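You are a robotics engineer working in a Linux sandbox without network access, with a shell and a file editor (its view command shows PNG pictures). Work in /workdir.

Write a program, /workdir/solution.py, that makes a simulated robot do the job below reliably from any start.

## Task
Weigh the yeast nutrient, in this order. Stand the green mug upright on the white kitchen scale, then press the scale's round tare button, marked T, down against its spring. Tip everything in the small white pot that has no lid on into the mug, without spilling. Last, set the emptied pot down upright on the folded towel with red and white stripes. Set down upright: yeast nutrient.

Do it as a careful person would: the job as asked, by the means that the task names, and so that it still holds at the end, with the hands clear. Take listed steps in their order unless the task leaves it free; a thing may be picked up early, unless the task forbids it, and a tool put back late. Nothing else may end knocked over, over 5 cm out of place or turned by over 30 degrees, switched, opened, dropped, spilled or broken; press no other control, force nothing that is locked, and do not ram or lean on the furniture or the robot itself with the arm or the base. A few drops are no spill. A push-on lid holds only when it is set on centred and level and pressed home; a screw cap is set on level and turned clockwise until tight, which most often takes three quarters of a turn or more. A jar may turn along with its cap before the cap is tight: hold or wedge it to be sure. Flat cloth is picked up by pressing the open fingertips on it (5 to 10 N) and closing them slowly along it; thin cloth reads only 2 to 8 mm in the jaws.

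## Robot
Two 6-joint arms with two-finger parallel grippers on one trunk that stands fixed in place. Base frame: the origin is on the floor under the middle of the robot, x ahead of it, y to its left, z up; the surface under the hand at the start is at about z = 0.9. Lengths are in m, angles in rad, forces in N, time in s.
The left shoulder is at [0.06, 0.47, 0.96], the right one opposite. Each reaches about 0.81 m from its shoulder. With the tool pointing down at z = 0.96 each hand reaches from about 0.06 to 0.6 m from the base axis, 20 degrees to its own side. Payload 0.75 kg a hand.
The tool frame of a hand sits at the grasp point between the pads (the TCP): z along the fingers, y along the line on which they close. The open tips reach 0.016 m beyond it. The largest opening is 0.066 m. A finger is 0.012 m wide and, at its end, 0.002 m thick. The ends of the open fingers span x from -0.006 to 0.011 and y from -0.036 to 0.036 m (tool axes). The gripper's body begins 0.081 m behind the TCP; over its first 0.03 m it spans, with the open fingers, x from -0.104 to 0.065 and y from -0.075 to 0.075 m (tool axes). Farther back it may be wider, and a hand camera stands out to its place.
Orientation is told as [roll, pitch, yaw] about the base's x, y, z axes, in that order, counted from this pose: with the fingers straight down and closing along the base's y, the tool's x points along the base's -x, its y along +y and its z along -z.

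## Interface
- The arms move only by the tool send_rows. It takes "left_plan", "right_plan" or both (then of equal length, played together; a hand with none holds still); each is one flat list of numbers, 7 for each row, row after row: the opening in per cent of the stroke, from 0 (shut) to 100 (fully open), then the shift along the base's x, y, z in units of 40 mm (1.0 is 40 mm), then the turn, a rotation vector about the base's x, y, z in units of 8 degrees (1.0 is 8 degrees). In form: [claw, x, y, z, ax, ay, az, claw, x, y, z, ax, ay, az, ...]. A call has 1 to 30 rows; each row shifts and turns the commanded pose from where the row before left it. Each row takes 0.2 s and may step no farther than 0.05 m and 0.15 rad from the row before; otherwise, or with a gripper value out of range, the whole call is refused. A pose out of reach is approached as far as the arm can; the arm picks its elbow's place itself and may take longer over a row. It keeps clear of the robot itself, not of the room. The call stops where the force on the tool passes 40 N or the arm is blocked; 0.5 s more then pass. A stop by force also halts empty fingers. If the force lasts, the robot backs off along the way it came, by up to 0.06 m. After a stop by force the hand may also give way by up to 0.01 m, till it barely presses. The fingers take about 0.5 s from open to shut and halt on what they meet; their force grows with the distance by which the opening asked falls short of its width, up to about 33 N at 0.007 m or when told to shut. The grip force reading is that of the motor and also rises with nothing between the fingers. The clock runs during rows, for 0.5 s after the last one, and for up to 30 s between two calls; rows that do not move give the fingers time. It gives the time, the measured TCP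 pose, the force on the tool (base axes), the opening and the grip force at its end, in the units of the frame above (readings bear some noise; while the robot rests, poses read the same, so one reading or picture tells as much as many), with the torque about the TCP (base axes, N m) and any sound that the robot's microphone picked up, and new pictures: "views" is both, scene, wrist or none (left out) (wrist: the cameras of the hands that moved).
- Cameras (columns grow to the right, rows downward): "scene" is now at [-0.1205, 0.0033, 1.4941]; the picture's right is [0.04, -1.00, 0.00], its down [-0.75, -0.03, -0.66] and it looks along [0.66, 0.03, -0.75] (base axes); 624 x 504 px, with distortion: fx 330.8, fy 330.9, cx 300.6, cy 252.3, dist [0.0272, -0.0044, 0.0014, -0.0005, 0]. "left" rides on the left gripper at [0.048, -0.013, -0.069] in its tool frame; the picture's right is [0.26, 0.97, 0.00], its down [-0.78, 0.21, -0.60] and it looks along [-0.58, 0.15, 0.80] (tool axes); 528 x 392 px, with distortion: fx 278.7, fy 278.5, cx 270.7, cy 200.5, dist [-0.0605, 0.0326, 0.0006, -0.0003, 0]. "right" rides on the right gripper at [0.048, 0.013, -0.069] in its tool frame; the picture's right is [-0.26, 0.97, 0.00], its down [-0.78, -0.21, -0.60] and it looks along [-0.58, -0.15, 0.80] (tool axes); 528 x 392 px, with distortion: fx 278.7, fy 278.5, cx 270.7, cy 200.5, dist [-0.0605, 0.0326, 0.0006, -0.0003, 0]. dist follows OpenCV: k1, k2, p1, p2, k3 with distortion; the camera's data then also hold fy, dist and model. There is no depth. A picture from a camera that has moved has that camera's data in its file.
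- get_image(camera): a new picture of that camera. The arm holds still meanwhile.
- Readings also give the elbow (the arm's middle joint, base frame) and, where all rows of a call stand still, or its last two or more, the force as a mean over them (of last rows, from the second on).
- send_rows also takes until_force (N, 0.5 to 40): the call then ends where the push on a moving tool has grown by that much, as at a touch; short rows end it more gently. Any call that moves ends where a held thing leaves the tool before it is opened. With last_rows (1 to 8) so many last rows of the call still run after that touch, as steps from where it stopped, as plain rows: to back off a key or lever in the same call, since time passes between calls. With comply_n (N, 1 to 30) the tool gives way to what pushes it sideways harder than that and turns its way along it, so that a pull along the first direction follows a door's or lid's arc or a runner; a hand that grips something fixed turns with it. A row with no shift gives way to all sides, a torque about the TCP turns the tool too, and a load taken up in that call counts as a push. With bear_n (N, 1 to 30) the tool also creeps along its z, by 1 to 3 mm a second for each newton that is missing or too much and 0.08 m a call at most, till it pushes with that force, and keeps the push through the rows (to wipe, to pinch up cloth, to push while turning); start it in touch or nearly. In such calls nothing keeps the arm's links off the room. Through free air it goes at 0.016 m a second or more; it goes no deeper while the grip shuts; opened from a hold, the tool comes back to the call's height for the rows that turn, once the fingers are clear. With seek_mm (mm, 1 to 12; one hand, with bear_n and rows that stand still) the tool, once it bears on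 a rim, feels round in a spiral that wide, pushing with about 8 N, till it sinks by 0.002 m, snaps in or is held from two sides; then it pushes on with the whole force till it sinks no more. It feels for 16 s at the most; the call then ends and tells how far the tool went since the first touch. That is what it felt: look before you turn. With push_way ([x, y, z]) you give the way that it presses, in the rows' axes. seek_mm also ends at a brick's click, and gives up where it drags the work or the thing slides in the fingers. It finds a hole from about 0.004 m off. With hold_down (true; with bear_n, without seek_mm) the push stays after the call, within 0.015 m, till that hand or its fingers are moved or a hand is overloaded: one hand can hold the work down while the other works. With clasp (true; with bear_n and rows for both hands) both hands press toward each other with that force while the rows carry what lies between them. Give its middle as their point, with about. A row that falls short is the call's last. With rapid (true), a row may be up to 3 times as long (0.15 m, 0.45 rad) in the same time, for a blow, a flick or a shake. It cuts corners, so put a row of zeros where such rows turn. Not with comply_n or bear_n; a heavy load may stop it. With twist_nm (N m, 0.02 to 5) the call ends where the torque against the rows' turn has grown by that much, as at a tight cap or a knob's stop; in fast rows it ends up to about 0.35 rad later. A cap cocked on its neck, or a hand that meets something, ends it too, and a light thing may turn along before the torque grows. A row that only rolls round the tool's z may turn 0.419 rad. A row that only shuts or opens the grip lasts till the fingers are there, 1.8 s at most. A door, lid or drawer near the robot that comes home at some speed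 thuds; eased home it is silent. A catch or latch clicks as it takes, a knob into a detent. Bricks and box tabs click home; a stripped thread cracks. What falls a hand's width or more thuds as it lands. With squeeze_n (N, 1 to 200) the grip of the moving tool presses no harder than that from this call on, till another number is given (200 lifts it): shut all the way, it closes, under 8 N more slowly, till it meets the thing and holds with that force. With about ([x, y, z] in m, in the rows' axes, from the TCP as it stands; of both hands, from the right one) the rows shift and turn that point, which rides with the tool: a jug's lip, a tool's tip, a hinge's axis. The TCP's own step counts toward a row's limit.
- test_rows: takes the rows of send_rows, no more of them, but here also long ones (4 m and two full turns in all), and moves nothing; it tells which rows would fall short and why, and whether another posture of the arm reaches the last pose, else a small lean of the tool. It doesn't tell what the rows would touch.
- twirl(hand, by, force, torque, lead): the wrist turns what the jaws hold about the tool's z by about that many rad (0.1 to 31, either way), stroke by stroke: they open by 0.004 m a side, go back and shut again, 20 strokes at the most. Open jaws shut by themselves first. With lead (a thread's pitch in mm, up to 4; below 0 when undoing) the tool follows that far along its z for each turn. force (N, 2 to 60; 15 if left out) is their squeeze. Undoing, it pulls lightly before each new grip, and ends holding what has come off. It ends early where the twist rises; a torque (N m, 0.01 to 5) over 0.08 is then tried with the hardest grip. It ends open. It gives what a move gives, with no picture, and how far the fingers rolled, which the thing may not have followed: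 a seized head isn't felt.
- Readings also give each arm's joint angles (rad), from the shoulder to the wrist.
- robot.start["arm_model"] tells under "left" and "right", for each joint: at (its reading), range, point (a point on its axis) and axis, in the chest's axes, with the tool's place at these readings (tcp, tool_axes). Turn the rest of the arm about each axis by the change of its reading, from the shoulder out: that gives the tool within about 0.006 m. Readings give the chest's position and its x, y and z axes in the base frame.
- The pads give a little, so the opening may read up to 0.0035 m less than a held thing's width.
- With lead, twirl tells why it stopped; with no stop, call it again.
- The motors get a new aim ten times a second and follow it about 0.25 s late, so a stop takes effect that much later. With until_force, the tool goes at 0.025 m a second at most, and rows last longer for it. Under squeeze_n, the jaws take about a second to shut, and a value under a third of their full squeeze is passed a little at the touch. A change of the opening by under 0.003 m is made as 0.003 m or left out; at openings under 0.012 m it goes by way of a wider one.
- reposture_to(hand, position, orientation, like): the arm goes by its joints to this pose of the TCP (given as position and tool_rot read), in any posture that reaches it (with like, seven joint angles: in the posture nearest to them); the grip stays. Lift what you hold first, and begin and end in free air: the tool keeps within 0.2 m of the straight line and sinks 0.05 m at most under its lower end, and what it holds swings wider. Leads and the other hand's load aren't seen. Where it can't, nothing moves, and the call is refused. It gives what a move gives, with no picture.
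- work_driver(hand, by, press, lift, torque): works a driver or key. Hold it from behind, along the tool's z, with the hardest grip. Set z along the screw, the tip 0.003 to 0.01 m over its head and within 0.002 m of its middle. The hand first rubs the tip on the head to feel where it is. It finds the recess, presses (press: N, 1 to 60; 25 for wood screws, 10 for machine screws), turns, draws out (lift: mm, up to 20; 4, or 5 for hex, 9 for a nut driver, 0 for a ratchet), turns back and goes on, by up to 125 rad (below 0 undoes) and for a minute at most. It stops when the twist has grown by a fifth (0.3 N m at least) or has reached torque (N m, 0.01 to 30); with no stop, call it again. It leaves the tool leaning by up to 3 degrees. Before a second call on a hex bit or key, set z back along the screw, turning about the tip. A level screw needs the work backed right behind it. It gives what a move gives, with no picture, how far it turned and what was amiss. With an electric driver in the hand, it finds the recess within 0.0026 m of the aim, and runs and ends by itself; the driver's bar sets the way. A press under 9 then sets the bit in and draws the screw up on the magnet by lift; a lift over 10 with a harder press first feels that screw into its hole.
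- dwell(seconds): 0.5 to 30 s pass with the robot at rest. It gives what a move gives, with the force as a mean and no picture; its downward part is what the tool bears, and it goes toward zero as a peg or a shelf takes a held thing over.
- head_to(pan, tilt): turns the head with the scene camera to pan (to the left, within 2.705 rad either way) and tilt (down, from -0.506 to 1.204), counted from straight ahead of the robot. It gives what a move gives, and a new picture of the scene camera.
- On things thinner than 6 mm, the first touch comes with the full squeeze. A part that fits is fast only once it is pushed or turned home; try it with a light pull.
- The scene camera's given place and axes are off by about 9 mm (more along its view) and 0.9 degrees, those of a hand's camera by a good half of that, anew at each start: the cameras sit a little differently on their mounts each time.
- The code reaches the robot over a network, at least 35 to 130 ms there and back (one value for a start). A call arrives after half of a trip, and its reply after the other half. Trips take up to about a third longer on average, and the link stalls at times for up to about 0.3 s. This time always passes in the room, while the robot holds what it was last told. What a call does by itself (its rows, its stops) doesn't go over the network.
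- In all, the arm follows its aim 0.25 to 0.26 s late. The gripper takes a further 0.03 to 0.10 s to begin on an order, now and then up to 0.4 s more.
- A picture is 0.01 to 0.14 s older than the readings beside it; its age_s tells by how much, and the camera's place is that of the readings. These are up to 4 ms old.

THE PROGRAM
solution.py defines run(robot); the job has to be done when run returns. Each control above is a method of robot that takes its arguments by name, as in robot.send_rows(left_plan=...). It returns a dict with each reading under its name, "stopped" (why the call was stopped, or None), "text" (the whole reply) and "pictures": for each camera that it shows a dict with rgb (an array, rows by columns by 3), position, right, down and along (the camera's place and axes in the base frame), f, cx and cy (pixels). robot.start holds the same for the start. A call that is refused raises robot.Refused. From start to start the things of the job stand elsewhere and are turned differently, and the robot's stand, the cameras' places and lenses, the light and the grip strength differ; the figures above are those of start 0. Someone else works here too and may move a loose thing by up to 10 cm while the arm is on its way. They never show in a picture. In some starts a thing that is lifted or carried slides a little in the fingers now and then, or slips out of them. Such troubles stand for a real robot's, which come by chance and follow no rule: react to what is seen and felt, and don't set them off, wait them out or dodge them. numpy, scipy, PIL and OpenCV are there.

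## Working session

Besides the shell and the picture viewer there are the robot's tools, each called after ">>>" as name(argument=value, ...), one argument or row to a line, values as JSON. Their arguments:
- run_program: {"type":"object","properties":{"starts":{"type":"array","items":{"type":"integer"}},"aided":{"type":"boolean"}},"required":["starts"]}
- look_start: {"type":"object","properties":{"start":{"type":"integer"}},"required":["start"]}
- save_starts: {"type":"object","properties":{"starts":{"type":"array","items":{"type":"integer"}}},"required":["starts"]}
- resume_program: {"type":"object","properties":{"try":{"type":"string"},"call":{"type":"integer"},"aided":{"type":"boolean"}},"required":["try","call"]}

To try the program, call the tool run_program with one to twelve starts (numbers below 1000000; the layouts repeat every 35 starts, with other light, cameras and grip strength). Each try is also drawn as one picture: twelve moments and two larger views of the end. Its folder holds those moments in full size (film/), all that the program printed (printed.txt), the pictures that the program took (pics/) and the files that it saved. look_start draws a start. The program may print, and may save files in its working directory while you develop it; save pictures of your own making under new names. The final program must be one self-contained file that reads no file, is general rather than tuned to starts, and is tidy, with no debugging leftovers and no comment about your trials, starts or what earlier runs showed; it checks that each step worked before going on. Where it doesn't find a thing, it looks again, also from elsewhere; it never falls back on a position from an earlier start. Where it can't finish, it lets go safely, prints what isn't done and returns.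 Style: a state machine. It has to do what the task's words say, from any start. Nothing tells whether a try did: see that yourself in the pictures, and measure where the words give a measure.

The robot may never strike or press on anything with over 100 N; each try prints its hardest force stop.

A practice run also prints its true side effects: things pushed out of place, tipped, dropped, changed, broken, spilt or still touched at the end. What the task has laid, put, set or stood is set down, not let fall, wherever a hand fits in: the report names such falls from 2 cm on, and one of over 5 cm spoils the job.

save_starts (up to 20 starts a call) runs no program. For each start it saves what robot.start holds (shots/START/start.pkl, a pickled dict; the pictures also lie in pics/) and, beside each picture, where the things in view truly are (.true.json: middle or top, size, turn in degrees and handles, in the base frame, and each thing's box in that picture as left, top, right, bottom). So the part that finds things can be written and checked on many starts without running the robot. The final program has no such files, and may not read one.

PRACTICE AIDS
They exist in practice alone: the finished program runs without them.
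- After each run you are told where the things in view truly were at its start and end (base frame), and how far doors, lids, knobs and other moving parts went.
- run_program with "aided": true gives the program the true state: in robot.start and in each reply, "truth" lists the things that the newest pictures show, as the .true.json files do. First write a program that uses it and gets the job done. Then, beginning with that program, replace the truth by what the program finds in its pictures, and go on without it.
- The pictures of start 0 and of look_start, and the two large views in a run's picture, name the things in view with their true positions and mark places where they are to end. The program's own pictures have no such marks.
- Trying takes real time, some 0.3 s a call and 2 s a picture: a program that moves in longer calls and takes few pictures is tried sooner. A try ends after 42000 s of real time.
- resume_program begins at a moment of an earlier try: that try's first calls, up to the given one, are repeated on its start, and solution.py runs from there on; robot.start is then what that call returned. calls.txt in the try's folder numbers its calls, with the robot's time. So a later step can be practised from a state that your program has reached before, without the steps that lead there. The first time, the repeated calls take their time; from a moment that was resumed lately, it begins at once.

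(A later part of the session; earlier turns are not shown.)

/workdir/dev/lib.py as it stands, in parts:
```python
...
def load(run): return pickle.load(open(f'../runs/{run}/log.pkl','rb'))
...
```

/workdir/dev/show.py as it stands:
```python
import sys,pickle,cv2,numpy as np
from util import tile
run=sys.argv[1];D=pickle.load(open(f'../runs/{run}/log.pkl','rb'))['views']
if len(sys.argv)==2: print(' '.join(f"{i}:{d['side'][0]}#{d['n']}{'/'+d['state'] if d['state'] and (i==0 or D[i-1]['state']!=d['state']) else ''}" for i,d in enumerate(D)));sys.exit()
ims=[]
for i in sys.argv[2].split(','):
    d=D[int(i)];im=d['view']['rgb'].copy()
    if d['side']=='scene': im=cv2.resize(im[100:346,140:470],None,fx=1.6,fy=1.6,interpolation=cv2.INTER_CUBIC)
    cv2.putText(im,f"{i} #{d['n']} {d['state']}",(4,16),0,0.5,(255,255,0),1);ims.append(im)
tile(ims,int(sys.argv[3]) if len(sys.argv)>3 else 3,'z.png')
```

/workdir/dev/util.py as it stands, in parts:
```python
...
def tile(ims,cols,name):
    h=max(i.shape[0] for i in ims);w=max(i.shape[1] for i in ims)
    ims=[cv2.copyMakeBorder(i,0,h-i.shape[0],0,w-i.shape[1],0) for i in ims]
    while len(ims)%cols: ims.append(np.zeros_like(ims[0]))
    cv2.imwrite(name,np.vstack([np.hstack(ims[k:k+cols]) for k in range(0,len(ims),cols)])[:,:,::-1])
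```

>>> run_program(
  starts=[1,2,3,4,5,6,7,8],
  aided=true,
)

```text
start 1: the program ran to its end; ended at 274 s after 122 calls; force stops 0; side effects: none; picture: runs/012_start1/film.png
truly, at the start (base frame, m): mug middle [0.382, 0.174, 0.947], turned -53.0 degrees; kitchen scale pan top [0.448, 0.0, 0.918], turned -90.0 degrees; kitchen scale tare button middle [0.344, -0.055, 0.919], slid to -0.0 (shut 0.0, open 0.002); yeast nutrient pot middle [0.267, -0.096, 0.93], turned 61.0 degrees; folded tea towel middle [0.467, -0.215, 0.908], turned 16.0 degrees; tea towel middle [0.45, 0.432, 0.903], its own corners [[0.275, 0.534, 0.901], [0.278, 0.529, 0.903], [0.284, 0.531, 0.904], [0.289, 0.531, 0.906]], 26% lying open; induction plate heat dial middle [0.619, -0.55, 0.937], turned to 210.0 degrees (shut 210.0, open 0.0)
truly, at the end (base frame, m): mug middle [0.454, -0.013, 0.965], turned -63.0 degrees; kitchen scale tare button middle [0.344, -0.055, 0.919], slid to -0.0 (shut 0.0, open 0.002); yeast nutrient pot middle [0.46, -0.219, 0.947], turned 32.0 degrees; folded tea towel middle [0.467, -0.215, 0.908], turned 17.0 degrees; tea towel middle [0.45, 0.432, 0.903], its own corners [[0.275, 0.534, 0.901], [0.278, 0.529, 0.903], [0.284, 0.531, 0.904], [0.289, 0.531, 0.906]], 26% lying open; induction plate heat dial middle [0.619, -0.55, 0.937], turned to 210.0 degrees (shut 210.0, open 0.0)
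truly, parts that move: kitchen scale tare button slides from 0 (shut) to 2 (open) mm: -0 at the start, -0 to 2 on the way, -0 at the end; induction plate heat dial turns from 210 (shut) to 0 (open) degrees: 210 at the start, 210 to 210 on the way, 210 at the end; kettle switch turns from 0 (shut) to 14 (open) degrees: 0 at the start, 0 to 0 on the way, 0 at the end; kettle lid turns from 0 (shut) to 82 (open) degrees: -0 at the start, -0 to -0 on the way, -0 at the end; narrow top drawer slides from 0 (shut) to 420 (open) mm: 0 at the start, 0 to 0 on the way, 0 at the end; narrow middle drawer slides from 0 (shut) to 420 (open) mm: 0 at the start, 0 to 0 on the way, 0 at the end
Done.

start 2: the program ran to its end; ended at 271 s after 121 calls; force stops 0; side effects: none; picture: runs/012_start2/film.png
truly, at the start (base frame, m): mug middle [0.552, 0.223, 0.947], turned -44.0 degrees; kitchen scale pan top [0.498, 0.05, 0.918], turned -90.0 degrees; kitchen scale tare button middle [0.394, -0.005, 0.919], slid to -0.0 (shut 0.0, open 0.002); yeast nutrient pot middle [0.324, -0.021, 0.93], turned 33.0 degrees; folded tea towel middle [0.524, -0.204, 0.908], turned -175.0 degrees; tea towel middle [0.5, 0.482, 0.903], its own corners [[0.325, 0.584, 0.901], [0.328, 0.579, 0.903], [0.334, 0.581, 0.904], [0.339, 0.581, 0.906]], 26% lying open; induction plate heat dial middle [0.669, -0.5, 0.937], turned to 210.0 degrees (shut 210.0, open 0.0)
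truly, at the end (base frame, m): mug middle [0.505, 0.038, 0.965], turned -65.0 degrees; kitchen scale tare button middle [0.394, -0.005, 0.919], slid to -0.0 (shut 0.0, open 0.002); yeast nutrient pot middle [0.511, -0.194, 0.947], turned 0.0 degrees; folded tea towel middle [0.525, -0.204, 0.908], turned -175.0 degrees; tea towel middle [0.5, 0.482, 0.903], its own corners [[0.325, 0.584, 0.901], [0.328, 0.579, 0.903], [0.334, 0.581, 0.904], [0.339, 0.581, 0.906]], 26% lying open; induction plate heat dial middle [0.669, -0.5, 0.937], turned to 210.0 degrees (shut 210.0, open 0.0)
truly, parts that move: kitchen scale tare button slides from 0 (shut) to 2 (open) mm: -0 at the start, -0 to 2 on the way, -0 at the end; induction plate heat dial turns from 210 (shut) to 0 (open) degrees: 210 at the start, 210 to 210 on the way, 210 at the end; kettle switch turns from 0 (shut) to 14 (open) degrees: 0 at the start, 0 to 0 on the way, 0 at the end; narrow top drawer slides from 0 (shut) to 420 (open) mm: 0 at the start, 0 to 0 on the way, 0 at the end; kettle lid turns from 0 (shut) to 82 (open) degrees: -0 at the start, -0 to -0 on the way, -0 at the end; narrow middle drawer slides from 0 (shut) to 420 (open) mm: 0 at the start, 0 to 0 on the way, 0 at the end
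Done.

start 3: the program ran to its end; ended at 319 s after 145 calls; force stops 0; side effects: none; picture: runs/012_start3/film.png
truly, at the start (base frame, m): mug middle [0.513, 0.166, 0.947], turned -144.0 degrees; kitchen scale pan top [0.448, 0.0, 0.918], turned -90.0 degrees; kitchen scale tare button middle [0.344, -0.055, 0.919], slid to -0.0 (shut 0.0, open 0.002); yeast nutrient pot middle [0.315, -0.206, 0.93], turned 43.0 degrees; folded tea towel middle [0.54, -0.21, 0.908], turned -90.0 degrees; tea towel middle [0.45, 0.432, 0.903], its own corners [[0.275, 0.534, 0.901], [0.278, 0.529, 0.903], [0.284, 0.531, 0.904], [0.289, 0.531, 0.906]], 26% lying open; induction plate heat dial middle [0.619, -0.55, 0.937], turned to 210.0 degrees (shut 210.0, open 0.0)
truly, at the end (base frame, m): mug middle [0.425, -0.006, 0.965], turned -159.0 degrees; kitchen scale tare button middle [0.344, -0.055, 0.919], slid to -0.0 (shut 0.0, open 0.002); yeast nutrient pot middle [0.539, -0.203, 0.947], turned 27.0 degrees; folded tea towel middle [0.54, -0.21, 0.908], turned -90.0 degrees; tea towel middle [0.45, 0.432, 0.903], its own corners [[0.275, 0.534, 0.901], [0.278, 0.529, 0.903], [0.284, 0.531, 0.904], [0.289, 0.531, 0.906]], 26% lying open; induction plate heat dial middle [0.619, -0.55, 0.937], turned to 210.0 degrees (shut 210.0, open 0.0)
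truly, parts that move: kitchen scale tare button slides from 0 (shut) to 2 (open) mm: -0 at the start, -0 to 2 on the way, -0 at the end; induction plate heat dial turns from 210 (shut) to 0 (open) degrees: 210 at the start, 210 to 210 on the way, 210 at the end; kettle switch turns from 0 (shut) to 14 (open) degrees: 0 at the start, 0 to 0 on the way, 0 at the end; kettle lid turns from 0 (shut) to 82 (open) degrees: -0 at the start, -0 to -0 on the way, -0 at the end; narrow top drawer slides from 0 (shut) to 420 (open) mm: 0 at the start, 0 to 0 on the way, 0 at the end; narrow middle drawer slides from 0 (shut) to 420 (open) mm: 0 at the start, 0 to 0 on the way, 0 at the end
take_mug: the mug is not where it was seen
Done.

start 4: the program ran to its end; ended at 135 s after 57 calls; force stops 0; side effects: none; picture: runs/012_start4/film.png
truly, at the start (base frame, m): mug middle [0.44, 0.21, 0.947], turned -157.0 degrees; kitchen scale pan top [0.448, 0.05, 0.918], turned -90.0 degrees; kitchen scale tare button middle [0.344, -0.005, 0.919], slid to -0.0 (shut 0.0, open 0.002); yeast nutrient pot middle [0.283, -0.111, 0.93], turned 84.0 degrees; folded tea towel middle [0.474, -0.287, 0.908], turned 86.0 degrees; tea towel middle [0.45, 0.482, 0.903], its own corners [[0.275, 0.584, 0.901], [0.278, 0.579, 0.903], [0.284, 0.581, 0.904], [0.289, 0.581, 0.906]], 26% lying open; induction plate heat dial middle [0.619, -0.5, 0.937], turned to 210.0 degrees (shut 210.0, open 0.0)
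truly, at the end (base frame, m): mug middle [0.345, 0.235, 0.947], turned -156.0 degrees; kitchen scale pan top [0.448, 0.05, 0.918], turned -90.0 degrees; kitchen scale tare button middle [0.344, -0.005, 0.919], slid to -0.0 (shut 0.0, open 0.002); yeast nutrient pot middle [0.283, -0.111, 0.93], turned 84.0 degrees; folded tea towel middle [0.474, -0.287, 0.908], turned 86.0 degrees; tea towel middle [0.45, 0.482, 0.903], its own corners [[0.275, 0.584, 0.901], [0.278, 0.579, 0.903], [0.284, 0.581, 0.904], [0.289, 0.581, 0.906]], 26% lying open; induction plate heat dial middle [0.619, -0.5, 0.937], turned to 210.0 degrees (shut 210.0, open 0.0); measuring jug middle [0.7, 0.365, 0.972], turned -90.0 degrees
truly, parts that move: kitchen scale tare button slides from 0 (shut) to 2 (open) mm: -0 at the start, -0 to -0 on the way, -0 at the end; induction plate heat dial turns from 210 (shut) to 0 (open) degrees: 210 at the start, 210 to 210 on the way, 210 at the end; kettle switch turns from 0 (shut) to 14 (open) degrees: 0 at the start, 0 to 0 on the way, 0 at the end; kettle lid turns from 0 (shut) to 82 (open) degrees: -0 at the start, -0 to -0 on the way, -0 at the end; narrow top drawer slides from 0 (shut) to 420 (open) mm: 0 at the start, 0 to 0 on the way, 0 at the end
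take_mug: the mug is not where it was seen
take_mug: the mug is not where it was seen
take_mug: the mug is not where it was seen
take_mug: the mug is not where it was seen
take_mug: the mug is not where it was seen
Not done: stand the green mug on the scale; press the tare button; tip the pot into the mug; set the pot down on the striped towel

start 5: the program ran to its end; ended at 263 s after 115 calls; force stops 0; side effects: none; picture: runs/012_start5/film.png
truly, at the start (base frame, m): mug middle [0.378, 0.162, 0.947], turned 88.0 degrees; kitchen scale pan top [0.448, 0.0, 0.918], turned -90.0 degrees; kitchen scale tare button middle [0.344, -0.055, 0.919], slid to -0.0 (shut 0.0, open 0.002); yeast nutrient pot middle [0.281, -0.098, 0.93], turned -86.0 degrees; folded tea towel middle [0.501, -0.31, 0.908], turned 152.0 degrees; tea towel middle [0.45, 0.432, 0.903], its own corners [[0.275, 0.534, 0.901], [0.278, 0.529, 0.903], [0.284, 0.531, 0.904], [0.289, 0.531, 0.906]], 26% lying open; induction plate heat dial middle [0.619, -0.55, 0.937], turned to 210.0 degrees (shut 210.0, open 0.0)
truly, at the end (base frame, m): mug middle [0.449, 0.022, 0.965], turned 83.0 degrees; kitchen scale tare button middle [0.344, -0.055, 0.919], slid to -0.0 (shut 0.0, open 0.002); yeast nutrient pot middle [0.494, -0.305, 0.947], turned -128.0 degrees; folded tea towel middle [0.501, -0.31, 0.908], turned 152.0 degrees; tea towel middle [0.45, 0.432, 0.903], its own corners [[0.275, 0.534, 0.901], [0.278, 0.529, 0.903], [0.284, 0.531, 0.904], [0.289, 0.531, 0.906]], 26% lying open; induction plate heat dial middle [0.619, -0.55, 0.937], turned to 210.0 degrees (shut 210.0, open 0.0)
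truly, parts that move: kitchen scale tare button slides from 0 (shut) to 2 (open) mm: -0 at the start, -0 to 1.6 on the way, -0 at the end; induction plate heat dial turns from 210 (shut) to 0 (open) degrees: 210 at the start, 210 to 210 on the way, 210 at the end; kettle switch turns from 0 (shut) to 14 (open) degrees: 0 at the start, 0 to 0 on the way, 0 at the end; kettle lid turns from 0 (shut) to 82 (open) degrees: -0 at the start, -0 to -0 on the way, -0 at the end; narrow top drawer slides from 0 (shut) to 420 (open) mm: 0 at the start, 0 to 0 on the way, 0 at the end
Done.

start 6: the program ran to its end; ended at 143 s after 61 calls; force stops 0; side effects: mug is still touched; picture: runs/012_start6/film.png
truly, at the start (base frame, m): mug middle [0.475, 0.229, 0.947], turned -167.0 degrees; kitchen scale pan top [0.448, 0.05, 0.918], turned -90.0 degrees; kitchen scale tare button middle [0.344, -0.005, 0.919], slid to -0.0 (shut 0.0, open 0.002); yeast nutrient pot middle [0.263, -0.084, 0.93], turned -26.0 degrees; folded tea towel middle [0.54, -0.16, 0.908], turned -90.0 degrees; tea towel middle [0.45, 0.482, 0.903], its own corners [[0.275, 0.584, 0.901], [0.278, 0.579, 0.903], [0.284, 0.581, 0.904], [0.289, 0.581, 0.906]], 26% lying open; induction plate heat dial middle [0.619, -0.5, 0.937], turned to 210.0 degrees (shut 210.0, open 0.0)
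truly, at the end (base frame, m): mug middle [0.443, 0.016, 0.965], turned 177.0 degrees; kitchen scale pan top [0.448, 0.05, 0.918], turned -90.0 degrees; kitchen scale tare button middle [0.344, -0.005, 0.919], slid to -0.0 (shut 0.0, open 0.002); yeast nutrient pot middle [0.263, -0.084, 0.93], turned -26.0 degrees; folded tea towel middle [0.54, -0.16, 0.908], turned -90.0 degrees; kitchen scale middle [0.43, 0.05, 0.909], turned -90.0 degrees; kettle middle [0.823, 0.088, 1.014], turned -120.0 degrees; narrow top drawer middle [0.46, -0.15, 0.748], slid to 0.0 (shut 0.0, open 0.42); measuring jug middle [0.7, 0.365, 0.972], turned -90.0 degrees; kettle lid middle [0.838, 0.112, 1.115], turned to -0.0 degrees (shut 0.0, open 82.0); induction plate heat dial middle [0.619, -0.5, 0.937], turned to 210.0 degrees (shut 210.0, open 0.0); kettle base middle [0.839, 0.116, 0.911], turned -120.0 degrees; tea towel middle [0.45, 0.482, 0.903], its own corners [[0.275, 0.584, 0.901], [0.278, 0.579, 0.903], [0.284, 0.581, 0.904], [0.289, 0.581, 0.906]], 26% lying open
truly, parts that move: kitchen scale tare button slides from 0 (shut) to 2 (open) mm: -0 at the start, -0 to -0 on the way, -0 at the end; induction plate heat dial turns from 210 (shut) to 0 (open) degrees: 210 at the start, 210 to 210 on the way, 210 at the end; kettle switch turns from 0 (shut) to 14 (open) degrees: 0 at the start, 0 to 0 on the way, 0 at the end; kettle lid turns from 0 (shut) to 82 (open) degrees: -0 at the start, -0 to -0 on the way, -0 at the end; narrow top drawer slides from 0 (shut) to 420 (open) mm: 0 at the start, 0 to 0 on the way, 0 at the end
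stand_mug: the display is out of sight
EXC ~~~~~~~~~~~~^^
  File "solution.py", line 1312, in _check2
    return _check(self)
  File "solution.py", line 472, in check_hold
    raise Failure(f"the {self.hold.thing.name} is not in the fingers")
                         ^^^^^^^^^^^^^^^
AttributeError: 'NoneType' object has no attribute 'thing'

start 7: the program ran to its end; ended at 350 s after 158 calls; force stops 0; side effects: none; picture: runs/012_start7/film.png
truly, at the start (base frame, m): mug middle [0.41, 0.278, 0.947], turned 86.0 degrees; kitchen scale pan top [0.448, 0.1, 0.918], turned -90.0 degrees; kitchen scale tare button middle [0.344, 0.045, 0.919], slid to -0.0 (shut 0.0, open 0.002); yeast nutrient pot middle [0.314, -0.172, 0.93], turned -156.0 degrees; folded tea towel middle [0.485, -0.217, 0.908], turned 72.0 degrees; tea towel middle [0.45, 0.532, 0.903], its own corners [[0.275, 0.634, 0.901], [0.278, 0.629, 0.903], [0.284, 0.631, 0.904], [0.289, 0.631, 0.906]], 26% lying open; induction plate heat dial middle [0.619, -0.45, 0.937], turned to 210.0 degrees (shut 210.0, open 0.0); measuring jug middle [0.7, 0.415, 0.972], turned -90.0 degrees
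truly, at the end (base frame, m): mug middle [0.449, 0.119, 0.965], turned 69.0 degrees; kitchen scale tare button middle [0.344, 0.045, 0.919], slid to -0.0 (shut 0.0, open 0.002); yeast nutrient pot middle [0.318, -0.17, 0.93], turned -158.0 degrees; folded tea towel middle [0.485, -0.217, 0.908], turned 72.0 degrees; tea towel middle [0.45, 0.532, 0.903], its own corners [[0.275, 0.634, 0.901], [0.278, 0.629, 0.903], [0.284, 0.631, 0.904], [0.289, 0.631, 0.906]], 26% lying open; induction plate heat dial middle [0.619, -0.45, 0.937], turned to 210.0 degrees (shut 210.0, open 0.0); measuring jug middle [0.7, 0.415, 0.972], turned -90.0 degrees
truly, parts that move: kitchen scale tare button slides from 0 (shut) to 2 (open) mm: -0 at the start, -0 to 2 on the way, -0 at the end; induction plate heat dial turns from 210 (shut) to 0 (open) degrees: 210 at the start, 210 to 210 on the way, 210 at the end; kettle switch turns from 0 (shut) to 14 (open) degrees: 0 at the start, 0 to 0 on the way, 0 at the end; kettle lid turns from 0 (shut) to 82 (open) degrees: -0 at the start, -0 to -0 on the way, -0 at the end; narrow top drawer slides from 0 (shut) to 420 (open) mm: 0 at the start, 0 to 0 on the way, 0 at the end; narrow middle drawer slides from 0 (shut) to 420 (open) mm: 0 at the start, 0 to 0 on the way, 0 at the end
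stand_pot: no upright striped towel is to be seen
stand_pot: no upright striped towel is to be seen
stand_pot: no upright striped towel is to be seen
stand_pot: no upright striped towel is to be seen
stand_pot: no upright striped towel is to be seen
Not done: set the pot down on the striped towel

start 8: the program ran to its end; ended at 269 s after 118 calls; force stops 0; side effects: none; picture: runs/012_start8/film.png
truly, at the start (base frame, m): mug middle [0.365, 0.191, 0.947], turned 145.0 degrees; kitchen scale pan top [0.448, 0.0, 0.918], turned -90.0 degrees; kitchen scale tare button middle [0.344, -0.055, 0.919], slid to -0.0 (shut 0.0, open 0.002); yeast nutrient pot middle [0.249, -0.125, 0.93], turned -86.0 degrees; folded tea towel middle [0.511, -0.239, 0.908], turned -180.0 degrees; tea towel middle [0.45, 0.432, 0.903], its own corners [[0.275, 0.534, 0.901], [0.278, 0.529, 0.903], [0.284, 0.531, 0.904], [0.289, 0.531, 0.906]], 26% lying open; induction plate heat dial middle [0.619, -0.55, 0.937], turned to 210.0 degrees (shut 210.0, open 0.0)
truly, at the end (base frame, m): mug middle [0.433, 0.017, 0.965], turned 135.0 degrees; kitchen scale tare button middle [0.344, -0.055, 0.919], slid to -0.0 (shut 0.0, open 0.002); yeast nutrient pot middle [0.491, -0.232, 0.947], turned -118.0 degrees; folded tea towel middle [0.511, -0.239, 0.908], turned -180.0 degrees; tea towel middle [0.45, 0.432, 0.903], its own corners [[0.275, 0.534, 0.901], [0.278, 0.529, 0.903], [0.284, 0.531, 0.904], [0.289, 0.531, 0.906]], 26% lying open; induction plate heat dial middle [0.619, -0.55, 0.937], turned to 210.0 degrees (shut 210.0, open 0.0)
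truly, parts that move: kitchen scale tare button slides from 0 (shut) to 2 (open) mm: -0 at the start, -0 to 2 on the way, -0 at the end; induction plate heat dial turns from 210 (shut) to 0 (open) degrees: 210 at the start, 210 to 210 on the way, 210 at the end; kettle switch turns from 0 (shut) to 14 (open) degrees: 0 at the start, 0 to 0 on the way, 0 at the end; kettle lid turns from 0 (shut) to 82 (open) degrees: -0 at the start, -0 to -0 on the way, -0 at the end; narrow top drawer slides from 0 (shut) to 420 (open) mm: 0 at the start, 0 to 0 on the way, 0 at the end; narrow middle drawer slides from 0 (shut) to 420 (open) mm: 0 at the start, 0 to 0 on the way, 0 at the end
Done.
```

```bash
cd /workdir/dev; for s in 3 4 6; do echo start $s; grep -v " line " ../runs/012_start$s/trace.txt | sed -n '/take_mug/,/== tare/p' | cut -c1-150 | head -34; done; echo 7; grep -v " line " ../runs/012_start7/trace.txt | sed -n '/take_pot/,$p' | cut -c1-150 | head -40; python3 show.py 012_start4;python3 show.py 012_start6; python3 show.py 012_start7; python3 show.py 012_start3
```

```text
start 3
== take_mug #31 t=84.9
    find green mug v13s [0.529 0.175 0.9  ] yaw 0 d [ 49. 175.] score 0.68/0.15
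    find green mug v13s [0.37   0.0035 0.918 ] yaw 0 d [-79.    8.5] score 0.01/0.01 NONE
    find green mug v14l [0.5265 0.1765 0.9   ] yaw 0 d [-2.5  1.5] score 0.64/0.07
    find green mug v15l [0.5275 0.1695 0.9   ] yaw 0 d [ 1. -7.] score 0.00/0.00 NONE
    find green mug v16l [0.4565 0.175  0.9   ] yaw 0 d [-70.   -1.5] score 0.19/0.03 NONE
  FAIL the mug is not where it was seen
== take_mug #40 t=100.9
    find green mug v17s [0.4495 0.176  0.9   ] yaw 0 d [-30.5 176. ] score 0.67/0.09
    find green mug v17s [ 0.368 -0.004  0.918] yaw 0 d [-81.   1.] score 0.01/0.00 NONE
    find green mug v18l [0.449  0.1765 0.9   ] yaw 0 d [-0.5  0.5] score 0.55/0.02
    find green mug v19l [0.4485 0.1765 0.9   ] yaw 0 d [-0.5  0. ] score 0.64/0.27
    find green mug v20l [0.4495 0.1765 0.9   ] yaw 0 d [1. 0.] score 0.68/0.23
    hold l #49 w 0.0068 gf 33.0
    hold l #50 w 0.0068 gf 32.6
== stand_mug #50 t=119.2
    hold l #51 w 0.0068 gf 33.0
    find kitchen scale v21s [ 0.449 -0.006  0.9  ] yaw -1 d [ 0. -1.] score 0.73/0.27
    hold l #53 w 0.0068 gf 32.9
    hold l #54 w 0.0068 gf 32.9
    hold l #55 w 0.0068 gf 33.3
    hold l #56 w 0.0068 gf 33.1
    hold l #57 w 0.0068 gf 32.9
    find kitchen scale v22l [ 0.449 -0.004  0.9  ] yaw -1 d [0. 1.] score 0.61/0.35
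    find green mug v22l [ 0.4425 -0.001   0.918 ] yaw 0 d [-6.5  4. ] score 0.61/0.42
    figures 3 48.0
== tare #64 t=144.0
start 4
== take_mug #30 t=85.1
    find green mug v13s [0.452 0.216 0.9  ] yaw 0 d [-28. 216.] score 0.70/0.12
    find green mug v13s [0.4015 0.1445 0.918 ] yaw 0 d [-49.5  93.5] score 0.09/0.00 NONE
    find green mug v14l [0.453  0.2215 0.9   ] yaw 0 d [1.  5.5] score 0.45/0.09
    find green mug v15l [0.454  0.2225 0.9   ] yaw 0 d [1. 1.] score 0.57/0.57
    find green mug v16l [0.3995 0.168  0.9   ] yaw 0 d [-54.5 -54.5] score 0.00/0.00 NONE
    find green mug v17l [0.37   0.1855 0.9   ] yaw 0 d [-83. -36.] score 0.04/0.00 NONE
  FAIL the mug is not where it was seen
== take_mug #41 t=105.5
    find green mug v18s [0.3595 0.2395 0.9   ] yaw 0 d [-120.5  239.5] score 0.71/0.10
    find green mug v18s [ 0.3485 -0.0515  0.918 ] yaw 0 d [-102.5 -102.5] score 0.00/0.00 NONE
    find green mug v19l [0.3585 0.246  0.9   ] yaw 0 d [-1.   6.5] score 0.44/0.00 NONE
  FAIL the mug is not where it was seen
== take_mug #45 t=112.7
    find green mug v20s [0.3595 0.24   0.9   ] yaw 0 d [-120.5  240. ] score 0.71/0.10
    find green mug v20s [ 0.3485 -0.0515  0.918 ] yaw 0 d [-102.5 -102.5] score 0.00/0.00 NONE
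    find green mug v21l [0.358 0.246 0.9  ] yaw 0 d [-1.5  6. ] score 0.44/0.04 NONE
  FAIL the mug is not where it was seen
== take_mug #49 t=120.0
    find green mug v22s [0.3595 0.2395 0.9   ] yaw 0 d [-120.5  239.5] score 0.71/0.10
    find green mug v22s [ 0.3485 -0.0515  0.918 ] yaw 0 d [-102.5 -102.5] score 0.00/0.00 NONE
    find green mug v23l [0.3575 0.246  0.9   ] yaw 0 d [-2.   6.5] score 0.42/-0.06 NONE
  FAIL the mug is not where it was seen
== take_mug #53 t=127.3
    find green mug v24s [0.3595 0.24   0.9   ] yaw 0 d [-120.5  240. ] score 0.71/0.10
    find green mug v24s [ 0.3485 -0.0515  0.918 ] yaw 0 d [-102.5 -102.5] score 0.00/0.00 NONE
    find green mug v25l [0.358  0.2455 0.9   ] yaw 0 d [-1.5  5.5] score 0.43/0.03 NONE
  FAIL the mug is not where it was seen
start 6
== take_mug #31 t=83.8
    find green mug v13s [0.4915 0.232  0.9   ] yaw 0 d [ 11.5 232. ] score 0.72/0.10
    find green mug v13s [0.381 0.124 0.918] yaw 0 d [-72.  71.] score 0.01/0.00 NONE
    find green mug v14l [0.492 0.239 0.9  ] yaw 0 d [0.5 7. ] score 0.60/0.06
    find green mug v15l [0.4925 0.2395 0.9   ] yaw 0 d [0.5 0.5] score 0.61/0.47
    find green mug v16l [0.492 0.239 0.9  ] yaw 0 d [-0.5 -0.5] score 0.64/0.14
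    hold l #40 w 0.0058 gf 33.1
    hold l #41 w 0.0058 gf 33.0
== stand_mug #41 t=101.5
    hold l #42 w 0.0058 gf 33.3
    find kitchen scale v17s [0.453 0.053 0.9  ] yaw -2 d [0. 0.] score 0.72/0.27
    hold l #45 w 0.0058 gf 33.3
    hold l #46 w 0.0058 gf 33.1
    hold l #47 w 0.0058 gf 33.3
    hold l #48 w 0.0058 gf 32.8
    hold l #49 w 0.0058 gf 32.8
    find kitchen scale v18l [0.452 0.053 0.9  ] yaw 1 d [-1.  0.] score 0.64/0.20
    find green mug v18l [0.45   0.0555 0.918 ] yaw 0 d [-3.   2.5] score 0.59/0.37
  FAIL the display is out of sight
== stand_mug #59 t=134.1
    hold l #61 w 0.0654 gf 0.2
Traceback (most recent call last):
7
== take_pot #71 t=157.6
    find striped towel v24s [ 0.475 -0.22   0.9  ] yaw 72 d [  -5. -220.] score 0.67/0.34
    find open white pot v26r [ 0.317 -0.169  0.9  ] yaw 0 d [9.  6.5] score 0.96/0.29
    find open white pot v27r [ 0.317  -0.1685  0.9   ] yaw 0 d [0.  0.5] score 0.80/0.42
    find open white pot v28r [ 0.318 -0.168  0.9  ] yaw 0 d [1.  0.5] score 0.67/0.64
    hold r #81 w 0.0459 gf 13.9
    hold r #82 w 0.0459 gf 13.6
== pour #82 t=179.1
    hold r #84 w 0.0456 gf 12.7
    find green mug v29l [0.445 0.105 0.918] yaw 0 d [0.5 0. ] score 0.68/0.18
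    hold r #88 w 0.0454 gf 12.9
    change 0.04
    hold r #97 w 0.0454 gf 12.6
    change 0.83
== stand_pot #98 t=232.4
    find striped towel v34s [ 0.45  -0.085  0.9  ] yaw 33 d [-30. -85.] score 0.18/0.12 NONE
    find striped towel v35s [ 0.45  -0.085  0.9  ] yaw 33 d [-30. -85.] score 0.18/0.12 NONE
    find striped towel v36l [ 0.73  -0.215  0.9  ] yaw 57 d [ 250. -215.] score 0.04/0.01 NONE
    find striped towel v37l [0.59 0.42 0.9 ] yaw 66 d [110. 420.] score 0.00/0.00 NONE
    find striped towel v38l [ 0.385 -0.125  0.9  ] yaw 66 d [ -95. -125.] score 0.06/0.01 NONE
  FAIL no upright striped towel is to be seen
== stand_pot #108 t=250.9
    find striped towel v39s [ 0.45  -0.085  0.9  ] yaw 33 d [-30. -85.] score 0.18/0.11 NONE
    find striped towel v40s [ 0.45  -0.085  0.9  ] yaw 33 d [-30. -85.] score 0.18/0.12 NONE
    find striped towel v41l [ 0.73 -0.21  0.9 ] yaw 57 d [ 250. -210.] score 0.04/0.01 NONE
    find striped towel v42l [0.59  0.405 0.9  ] yaw 72 d [110. 405.] score 0.00/0.00 NONE
    find striped towel v43l [ 0.385 -0.125  0.9  ] yaw 66 d [ -95. -125.] score 0.06/0.02 NONE
  FAIL no upright striped towel is to be seen
== stand_pot #117 t=266.6
    find striped towel v44s [ 0.45  -0.085  0.9  ] yaw 33 d [-30. -85.] score 0.18/0.12 NONE
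    find striped towel v45s [ 0.45  -0.085  0.9  ] yaw 33 d [-30. -85.] score 0.18/0.11 NONE
    find striped towel v46l [ 0.63  -0.135  0.9  ] yaw 51 d [ 150. -135.] score 0.03/0.02 NONE
    find striped towel v47l [0.6   0.415 0.9  ] yaw 66 d [120. 415.] score 0.00/0.00 NONE
    find striped towel v48l [ 0.385 -0.125  0.9  ] yaw 66 d [ -95. -125.] score 0.06/0.03 NONE
  FAIL no upright striped towel is to be seen
== stand_pot #126 t=282.2
    find striped towel v49s [ 0.45  -0.085  0.9  ] yaw 33 d [-30. -85.] score 0.18/0.12 NONE
    find striped towel v50s [ 0.45  -0.085  0.9  ] yaw 33 d [-30. -85.] score 0.18/0.12 NONE
    find striped towel v51l [ 0.625 -0.14   0.9  ] yaw 60 d [ 145. -140.] score 0.03/0.02 NONE
    find striped towel v52l [0.635 0.4   0.9  ] yaw 78 d [155. 400.] score 0.00/0.00 NONE
0:l#3/calibrate 1:l#5 2:l#8 3:l#10 4:l#12 5:r#15 6:r#17 7:r#20 8:r#22 9:r#24 10:s#26/survey 11:l#28 12:s#30 13:s#31/take_mug 14:l#33 15:l#35 16:l#37 17:l#40 18:s#42 19:l#44 20:s#46 21:l#48 22:s#50 23:l#52 24:s#54 25:l#56
0:l#3/calibrate 1:l#5 2:l#8 3:l#10 4:l#12 5:r#15 6:r#17 7:r#20 8:r#22 9:r#24 10:s#26/survey 11:l#28 12:s#31 13:s#32/take_mug 14:l#34 15:l#36 16:l#38 17:s#43/stand_mug 18:l#56
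0:l#3/calibrate 1:l#5 2:l#8 3:l#10 4:l#12 5:r#15 6:r#17 7:r#20 8:r#22 9:r#24 10:s#26/survey 11:l#28 12:s#31 13:s#32/take_mug 14:l#34 15:l#36 16:l#38 17:s#43/stand_mug 18:l#57 19:s#58/tare 20:r#60 21:r#63 22:r#65 23:l#71 24:s#72/take_pot 25:s#73 26:r#75 27:r#77 28:r#79 29:l#85/pour 30:l#90 31:l#93 32:l#96 33:l#98 34:s#100/stand_pot 35:s#101 36:l#103 37:l#105 38:l#107 39:s#109 40:s#110 41:l#112 42:l#114 43:l#116 44:s#118 45:s#119 46:l#121 47:l#123 48:l#125 49:s#127 50:s#128 51:l#130 52:l#132 53:l#134 54:s#136 55:s#137 56:l#139 57:l#141 58:l#143
0:l#3/calibrate 1:l#5 2:l#8 3:l#10 4:l#12 5:r#15 6:r#17 7:r#20 8:r#22 9:r#24 10:s#26/survey 11:l#28 12:s#31 13:s#32/take_mug 14:l#34 15:l#36 16:l#38 17:s#41 18:l#43 19:l#45 20:l#47 21:s#52/stand_mug 22:l#64 23:s#65/tare 24:r#67 25:r#70 26:r#72 27:l#77 28:s#78/take_pot 29:s#82 30:s#83 31:r#85 32:r#87 33:r#89 34:l#96/pour 35:l#101 36:l#104 37:l#106 38:l#108 39:s#110/stand_pot 40:s#111 41:l#113 42:l#115 43:l#117 44:s#120 45:s#123 46:s#136/review 47:s#137 48:r#139 49:r#141 50:s#144
```

```bash
cd /workdir/dev; cat > multi.py <<'E'
import sys,pickle,cv2,numpy as np
from util import tile
ims=[]
for a in sys.argv[2:]:
    run,idx=a.split(':');D=pickle.load(open(f'../runs/{run}/log.pkl','rb'))['views']
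    for i in idx.split(','):
        d=D[int(i)];im=d['view']['rgb'].copy();h=d['view']['hidden']>0
        e=cv2.morphologyEx(h.astype(np.uint8),cv2.MORPH_GRADIENT,np.ones((2,2)))>0;im[e]=(0,120,255)
        if d['side']=='scene': im=cv2.resize(im[100:346,140:470],None,fx=1.6,fy=1.6,interpolation=cv2.INTER_CUBIC)
        cv2.putText(im,f"{run[4:]} {i} #{d['n']} {d['state']}",(4,16),0,0.5,(255,255,0),1);ims.append(im)
tile(ims,int(sys.argv[1]),'z.png')
E
python3 multi.py 3 012_start4:14,16,17,19 012_start3:16 012_start6:18 012_start7:34,38 012_start3:39
```

```text
(no output)
```

View /workdir/dev/z.png

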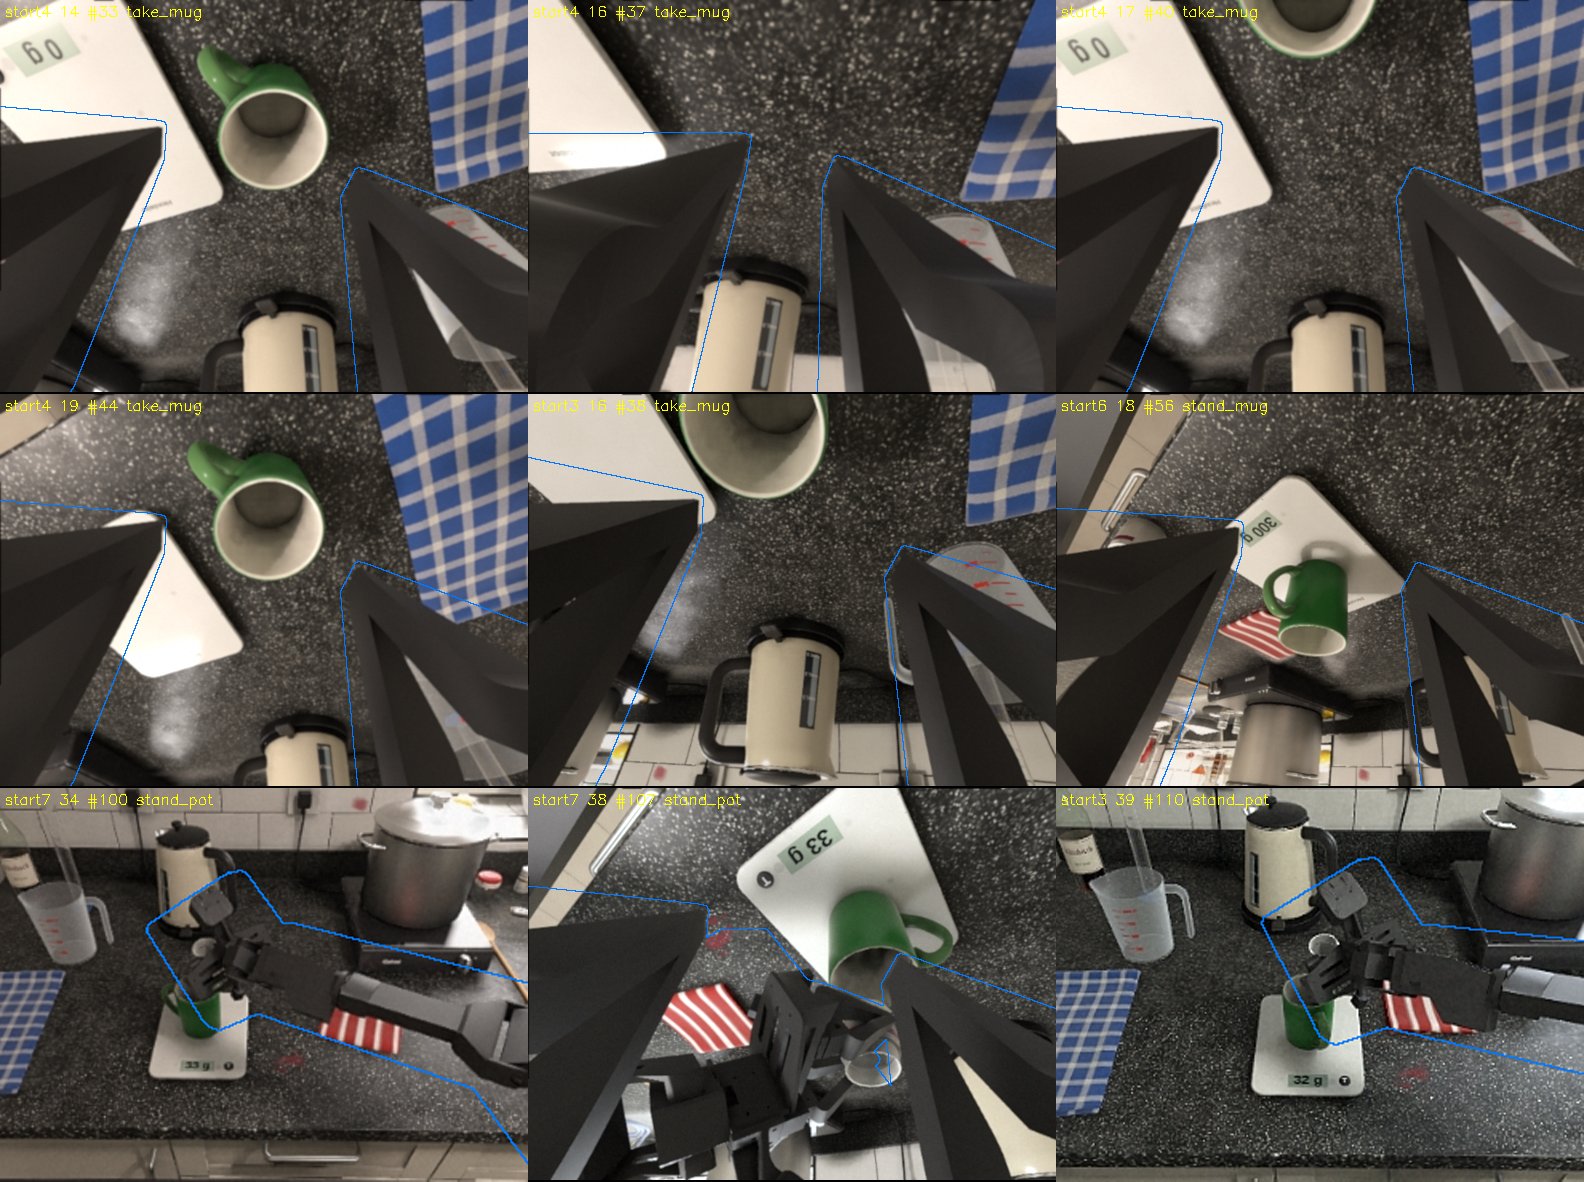

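```bash
cd /workdir/dev; for s in 1 2 3 5 8; do echo start $s; grep -v " line " ../runs/012_start$s/trace.txt | sed -n '/== tare/,$p' | grep -E "find|==|change|figures|FAIL" | cut -c1-130 | sed 's/  */ /g; s/find //; s/yaw 0 //' ; done; for s in 1 2 5 8; do python3 show.py 012_start$s | grep -o "[0-9]*:s#[0-9]*/stand_pot.*"; done
```

```text
start 1
== tare #56 t=130.9
 open white pot v20r [ 0.271 -0.0995 0.9 ] d [4.5 8.5] score 0.94/0.27
 tare button v21r [ 0.3472 -0.0593 0.921 ] d [-1.1 3.4] score 0.95/0.50
 tare button v22r [ 0.3475 -0.0593 0.921 ] d [0.4 0. ] score 0.95/0.38
 figures 1 28.0
== take_pot #69 t=153.8
 striped towel v24s [ 0.465 -0.235 0.9 ] yaw 15 d [ -15. -235.] score 0.66/0.23
 open white pot v26r [ 0.271 -0.0985 0.9 ] d [4. 9.5] score 0.94/0.28
 open white pot v27r [ 0.268 -0.1005 0.9 ] d [-3. -2.] score 0.41/0.31
 open white pot v28r [ 0.2685 -0.101 0.9 ] d [ 0.5 -0.5] score 0.76/0.60
== pour #81 t=175.7
 green mug v29l [ 0.452 -0.003 0.918] d [0.5 0. ] score 0.63/0.12
 change 0.08
 change 0.83
== stand_pot #98 t=228.0
 striped towel v34s [ 0.46 -0.225 0.9 ] yaw 18 d [ -20. -225.] score 0.74/0.28
 striped towel v35s [ 0.47 -0.215 0.9 ] yaw 15 d [ -10. -215.] score 0.63/0.31
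== review #112 t=254.6
 striped towel v36s [ 0.465 -0.23 0.9 ] yaw 15 d [ -15. -230.] score 0.50/0.19
 open white pot v38r [ 0.461 -0.224 0.917] d [-6.5 9. ] score 0.87/0.28
 green mug v39s [ 0.45 -0.0055 0.918 ] d [-3. 3.5] score 0.58/0.53
start 2
== tare #55 t=128.1
 open white pot v20r [ 0.316 -0.0215 0.9 ] d [-6.5 -1. ] score 0.96/0.27
 tare button v21r [ 0.3867 -0.0046 0.921 ] d [-2.6 0. ] score 0.94/0.32
 tare button v22r [ 0.3867 -0.0046 0.921 ] d [0. 0.] score 0.94/0.32
 figures 1 28.5
== take_pot #69 t=152.7
 striped towel v24s [ 0.51 -0.21 0.9 ] yaw 6 d [ 30. -210.] score 0.71/0.32
 open white pot v26r [ 0.3165 -0.0215 0.9 ] d [-4. -0.5] score 0.96/0.25
 open white pot v27r [ 0.315 -0.0235 0.9 ] d [-1.5 -2. ] score 0.52/0.29
 open white pot v28r [ 0.3175 -0.023 0.9 ] d [2.5 0.5] score 0.63/0.63
== pour #80 t=173.1
 green mug v29l [0.4915 0.0545 0.918 ] d [-0.5 0.5] score 0.68/0.17
 change 0.25
 change 0.73
== stand_pot #96 t=223.9
 striped towel v34s [ 0.505 -0.195 0.9 ] yaw 3 d [ 25. -195.] score 0.55/0.24
 striped towel v35s [ 0.515 -0.2 0.9 ] yaw 6 d [ 35. -200.] score 0.60/0.24
== review #109 t=249.1
 striped towel v36s [ 0.51 -0.205 0.9 ] yaw 3 d [ 30. -205.] score 0.61/0.27
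 open white pot v38r [ 0.5105 -0.1865 0.9 ] d [-14.5 16. ] score 0.53/0.27
 open white pot v39r [ 0.505 -0.192 0.917] d [0.5 3.5] score 0.79/0.26
 green mug v40s [0.492 0.0545 0.918 ] d [-2. 5.5] score 0.60/0.41
start 3
== tare #64 t=144.0
 open white pot v24r [ 0.3145 -0.2055 0.9 ] d [ 2. 10.5] score 0.95/0.33
 tare button v25r [ 0.3435 -0.056 0.921 ] d [-0.7 2.6] score 0.95/0.42
 tare button v26r [ 0.3439 -0.056 0.921 ] d [0.4 0. ] score 0.94/0.25
 figures 1 28.5
== take_pot #77 t=166.5
 striped towel v28s [ 0.545 -0.245 0.9 ] yaw 63 d [ 65. -245.] score 0.26/0.10 NONE
 striped towel v29s [ 0.54 -0.21 0.9 ] d [ 60. -210.] score 0.62/0.29
 open white pot v31r [ 0.314 -0.206 0.9 ] d [ 1.5 10. ] score 0.96/0.28
 open white pot v32r [ 0.313 -0.208 0.9 ] d [-1. -2.] score 0.63/0.40
 open white pot v33r [ 0.3155 -0.2085 0.9 ] d [ 2.5 -0.5] score 0.89/0.68
== pour #92 t=198.6
 green mug v34l [ 0.443 -0.002 0.918] d [ 0.5 -1. ] score 0.62/0.15
 change 0.05
 change 0.88
== stand_pot #108 t=252.1
 striped towel v39s [ 0.53 -0.17 0.9 ] yaw 66 d [ 50. -170.] score 0.14/0.07 NONE
 striped towel v40s [ 0.53 -0.17 0.9 ] yaw 66 d [ 50. -170.] score 0.14/0.08 NONE
 striped towel v41l [0.755 0.385 0.9 ] yaw 90 d [275. 385.] score 0.22/0.06 NONE
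 striped towel v42l [0.74 0.395 0.9 ] yaw 6 d [260. 395.] score 0.28/0.06 NONE
 striped towel v43l [ 0.525 -0.225 0.9 ] yaw 75 d [ 45. -225.] score 0.40/0.24
 striped towel v44s [ 0.54 -0.205 0.9 ] d [ 60. -205.] score 0.60/0.30
 striped towel v45s [ 0.53 -0.205 0.9 ] d [ 50. -205.] score 0.58/0.21
== review #132 t=292.8
 striped towel v46s [ 0.54 -0.21 0.9 ] d [ 60. -210.] score 0.57/0.24
 open white pot v48r [ 0.5465 -0.2005 0.9 ] d [-14.5 21. ] score 0.64/0.38
 open white pot v49r [ 0.5405 -0.2025 0.917 ] d [ 1.5 12. ] score 0.84/0.34
 green mug v50s [ 0.442 -0.0045 0.918 ] d [-7. 0.5] score 0.71/0.53
start 5
== tare #54 t=127.1
 open white pot v20r [ 0.278 -0.0995 0.9 ] d [2. 8.5] score 0.93/0.27
 tare button v21r [ 0.341 -0.0573 0.921 ] d [-2.2 3.4] score 0.94/0.26
 tare button v22r [ 0.3407 -0.0576 0.921 ] d [-0.4 -0.4] score 0.95/0.33
 figures 1 28.5
== take_pot #67 t=150.2
 striped towel v24s [ 0.49 -0.315 0.9 ] yaw 63 d [ 10. -315.] score 0.69/0.27
 open white pot v26r [ 0.278 -0.0995 0.9 ] d [2. 8.] score 0.93/0.27
 open white pot v27r [ 0.2765 -0.1 0.9 ] d [-1.5 -0.5] score 0.49/0.35
 open white pot v28r [ 0.276 -0.1005 0.9 ] d [-0.5 -0.5] score 0.73/0.60
== pour #78 t=170.4
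 green mug v29l [0.4465 0. 0.918 ] d [0. 1.5] score 0.56/0.18
 change 0.08
 change 0.8
== stand_pot #93 t=220.0
 striped towel v34s [ 0.485 -0.31 0.9 ] yaw 66 d [ 5. -310.] score 0.52/0.13
 striped towel v35s [ 0.485 -0.305 0.9 ] yaw 66 d [ 5. -305.] score 0.57/0.16
== review #105 t=244.6
 striped towel v36s [ 0.49 -0.32 0.9 ] yaw 63 d [ 10. -320.] score 0.62/0.25
 open white pot v38r [ 0.491 -0.31 0.9 ] d [-17.5 17.5] score 0.69/0.38
 green mug v39s [ 0.447 -0.002 0.918] d [-1. 5.] score 0.62/0.41
start 8
== tare #54 t=127.5
 open white pot v20r [ 0.252 -0.127 0.9 ] d [4.5 0. ] score 0.91/0.36
 tare button v21r [ 0.3467 -0.0569 0.921 ] d [0.4 0.8] score 0.93/0.40
 tare button v22r [ 0.347 -0.0561 0.921 ] d [0.4 0.8] score 0.94/0.36
 figures 1 28.5
== take_pot #67 t=150.4
 striped towel v24s [ 0.5 -0.25 0.9 ] yaw 87 d [ 20. -250.] score 0.55/0.26
 open white pot v26r [ 0.2515 -0.1265 0.9 ] d [ 4.5 -0.5] score 0.92/0.08
 open white pot v27r [ 0.2515 -0.1275 0.9 ] d [ 0. -1.] score 0.55/0.36
 open white pot v28r [ 0.2525 -0.1265 0.9 ] d [1. 1.] score 0.79/0.56
== pour #78 t=171.0
 green mug v29l [0.449 0.0025 0.918 ] d [-0.5 1. ] score 0.64/0.13
 change 0.09
 change 0.81
== stand_pot #94 t=222.6
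 striped towel v34s [ 0.495 -0.235 0.9 ] yaw 87 d [ 15. -235.] score 0.54/0.22
 striped towel v35s [ 0.5 -0.235 0.9 ] d [ 20. -235.] score 0.63/0.31
== review #108 t=249.5
 striped towel v36s [ 0.5 -0.24 0.9 ] d [ 20. -240.] score 0.65/0.27
 open white pot v38r [ 0.497 -0.233 0.9 ] d [-7. 9.] score 0.79/0.28
 green mug v39s [0.447 0.0005 0.918 ] d [-4. 4.5] score 0.48/0.41
34:s#100/stand_pot 35:s#103 36:s#116/review 37:s#117 38:r#119 39:s#122
34:s#98/stand_pot 35:s#101 36:s#113/review 37:s#114 38:r#116 39:r#118 40:s#121
34:s#95/stand_pot 35:s#98 36:s#109/review 37:s#110 38:r#112 39:s#115
34:s#96/stand_pot 35:s#99 36:s#112/review 37:s#113 38:r#115 39:s#118
```

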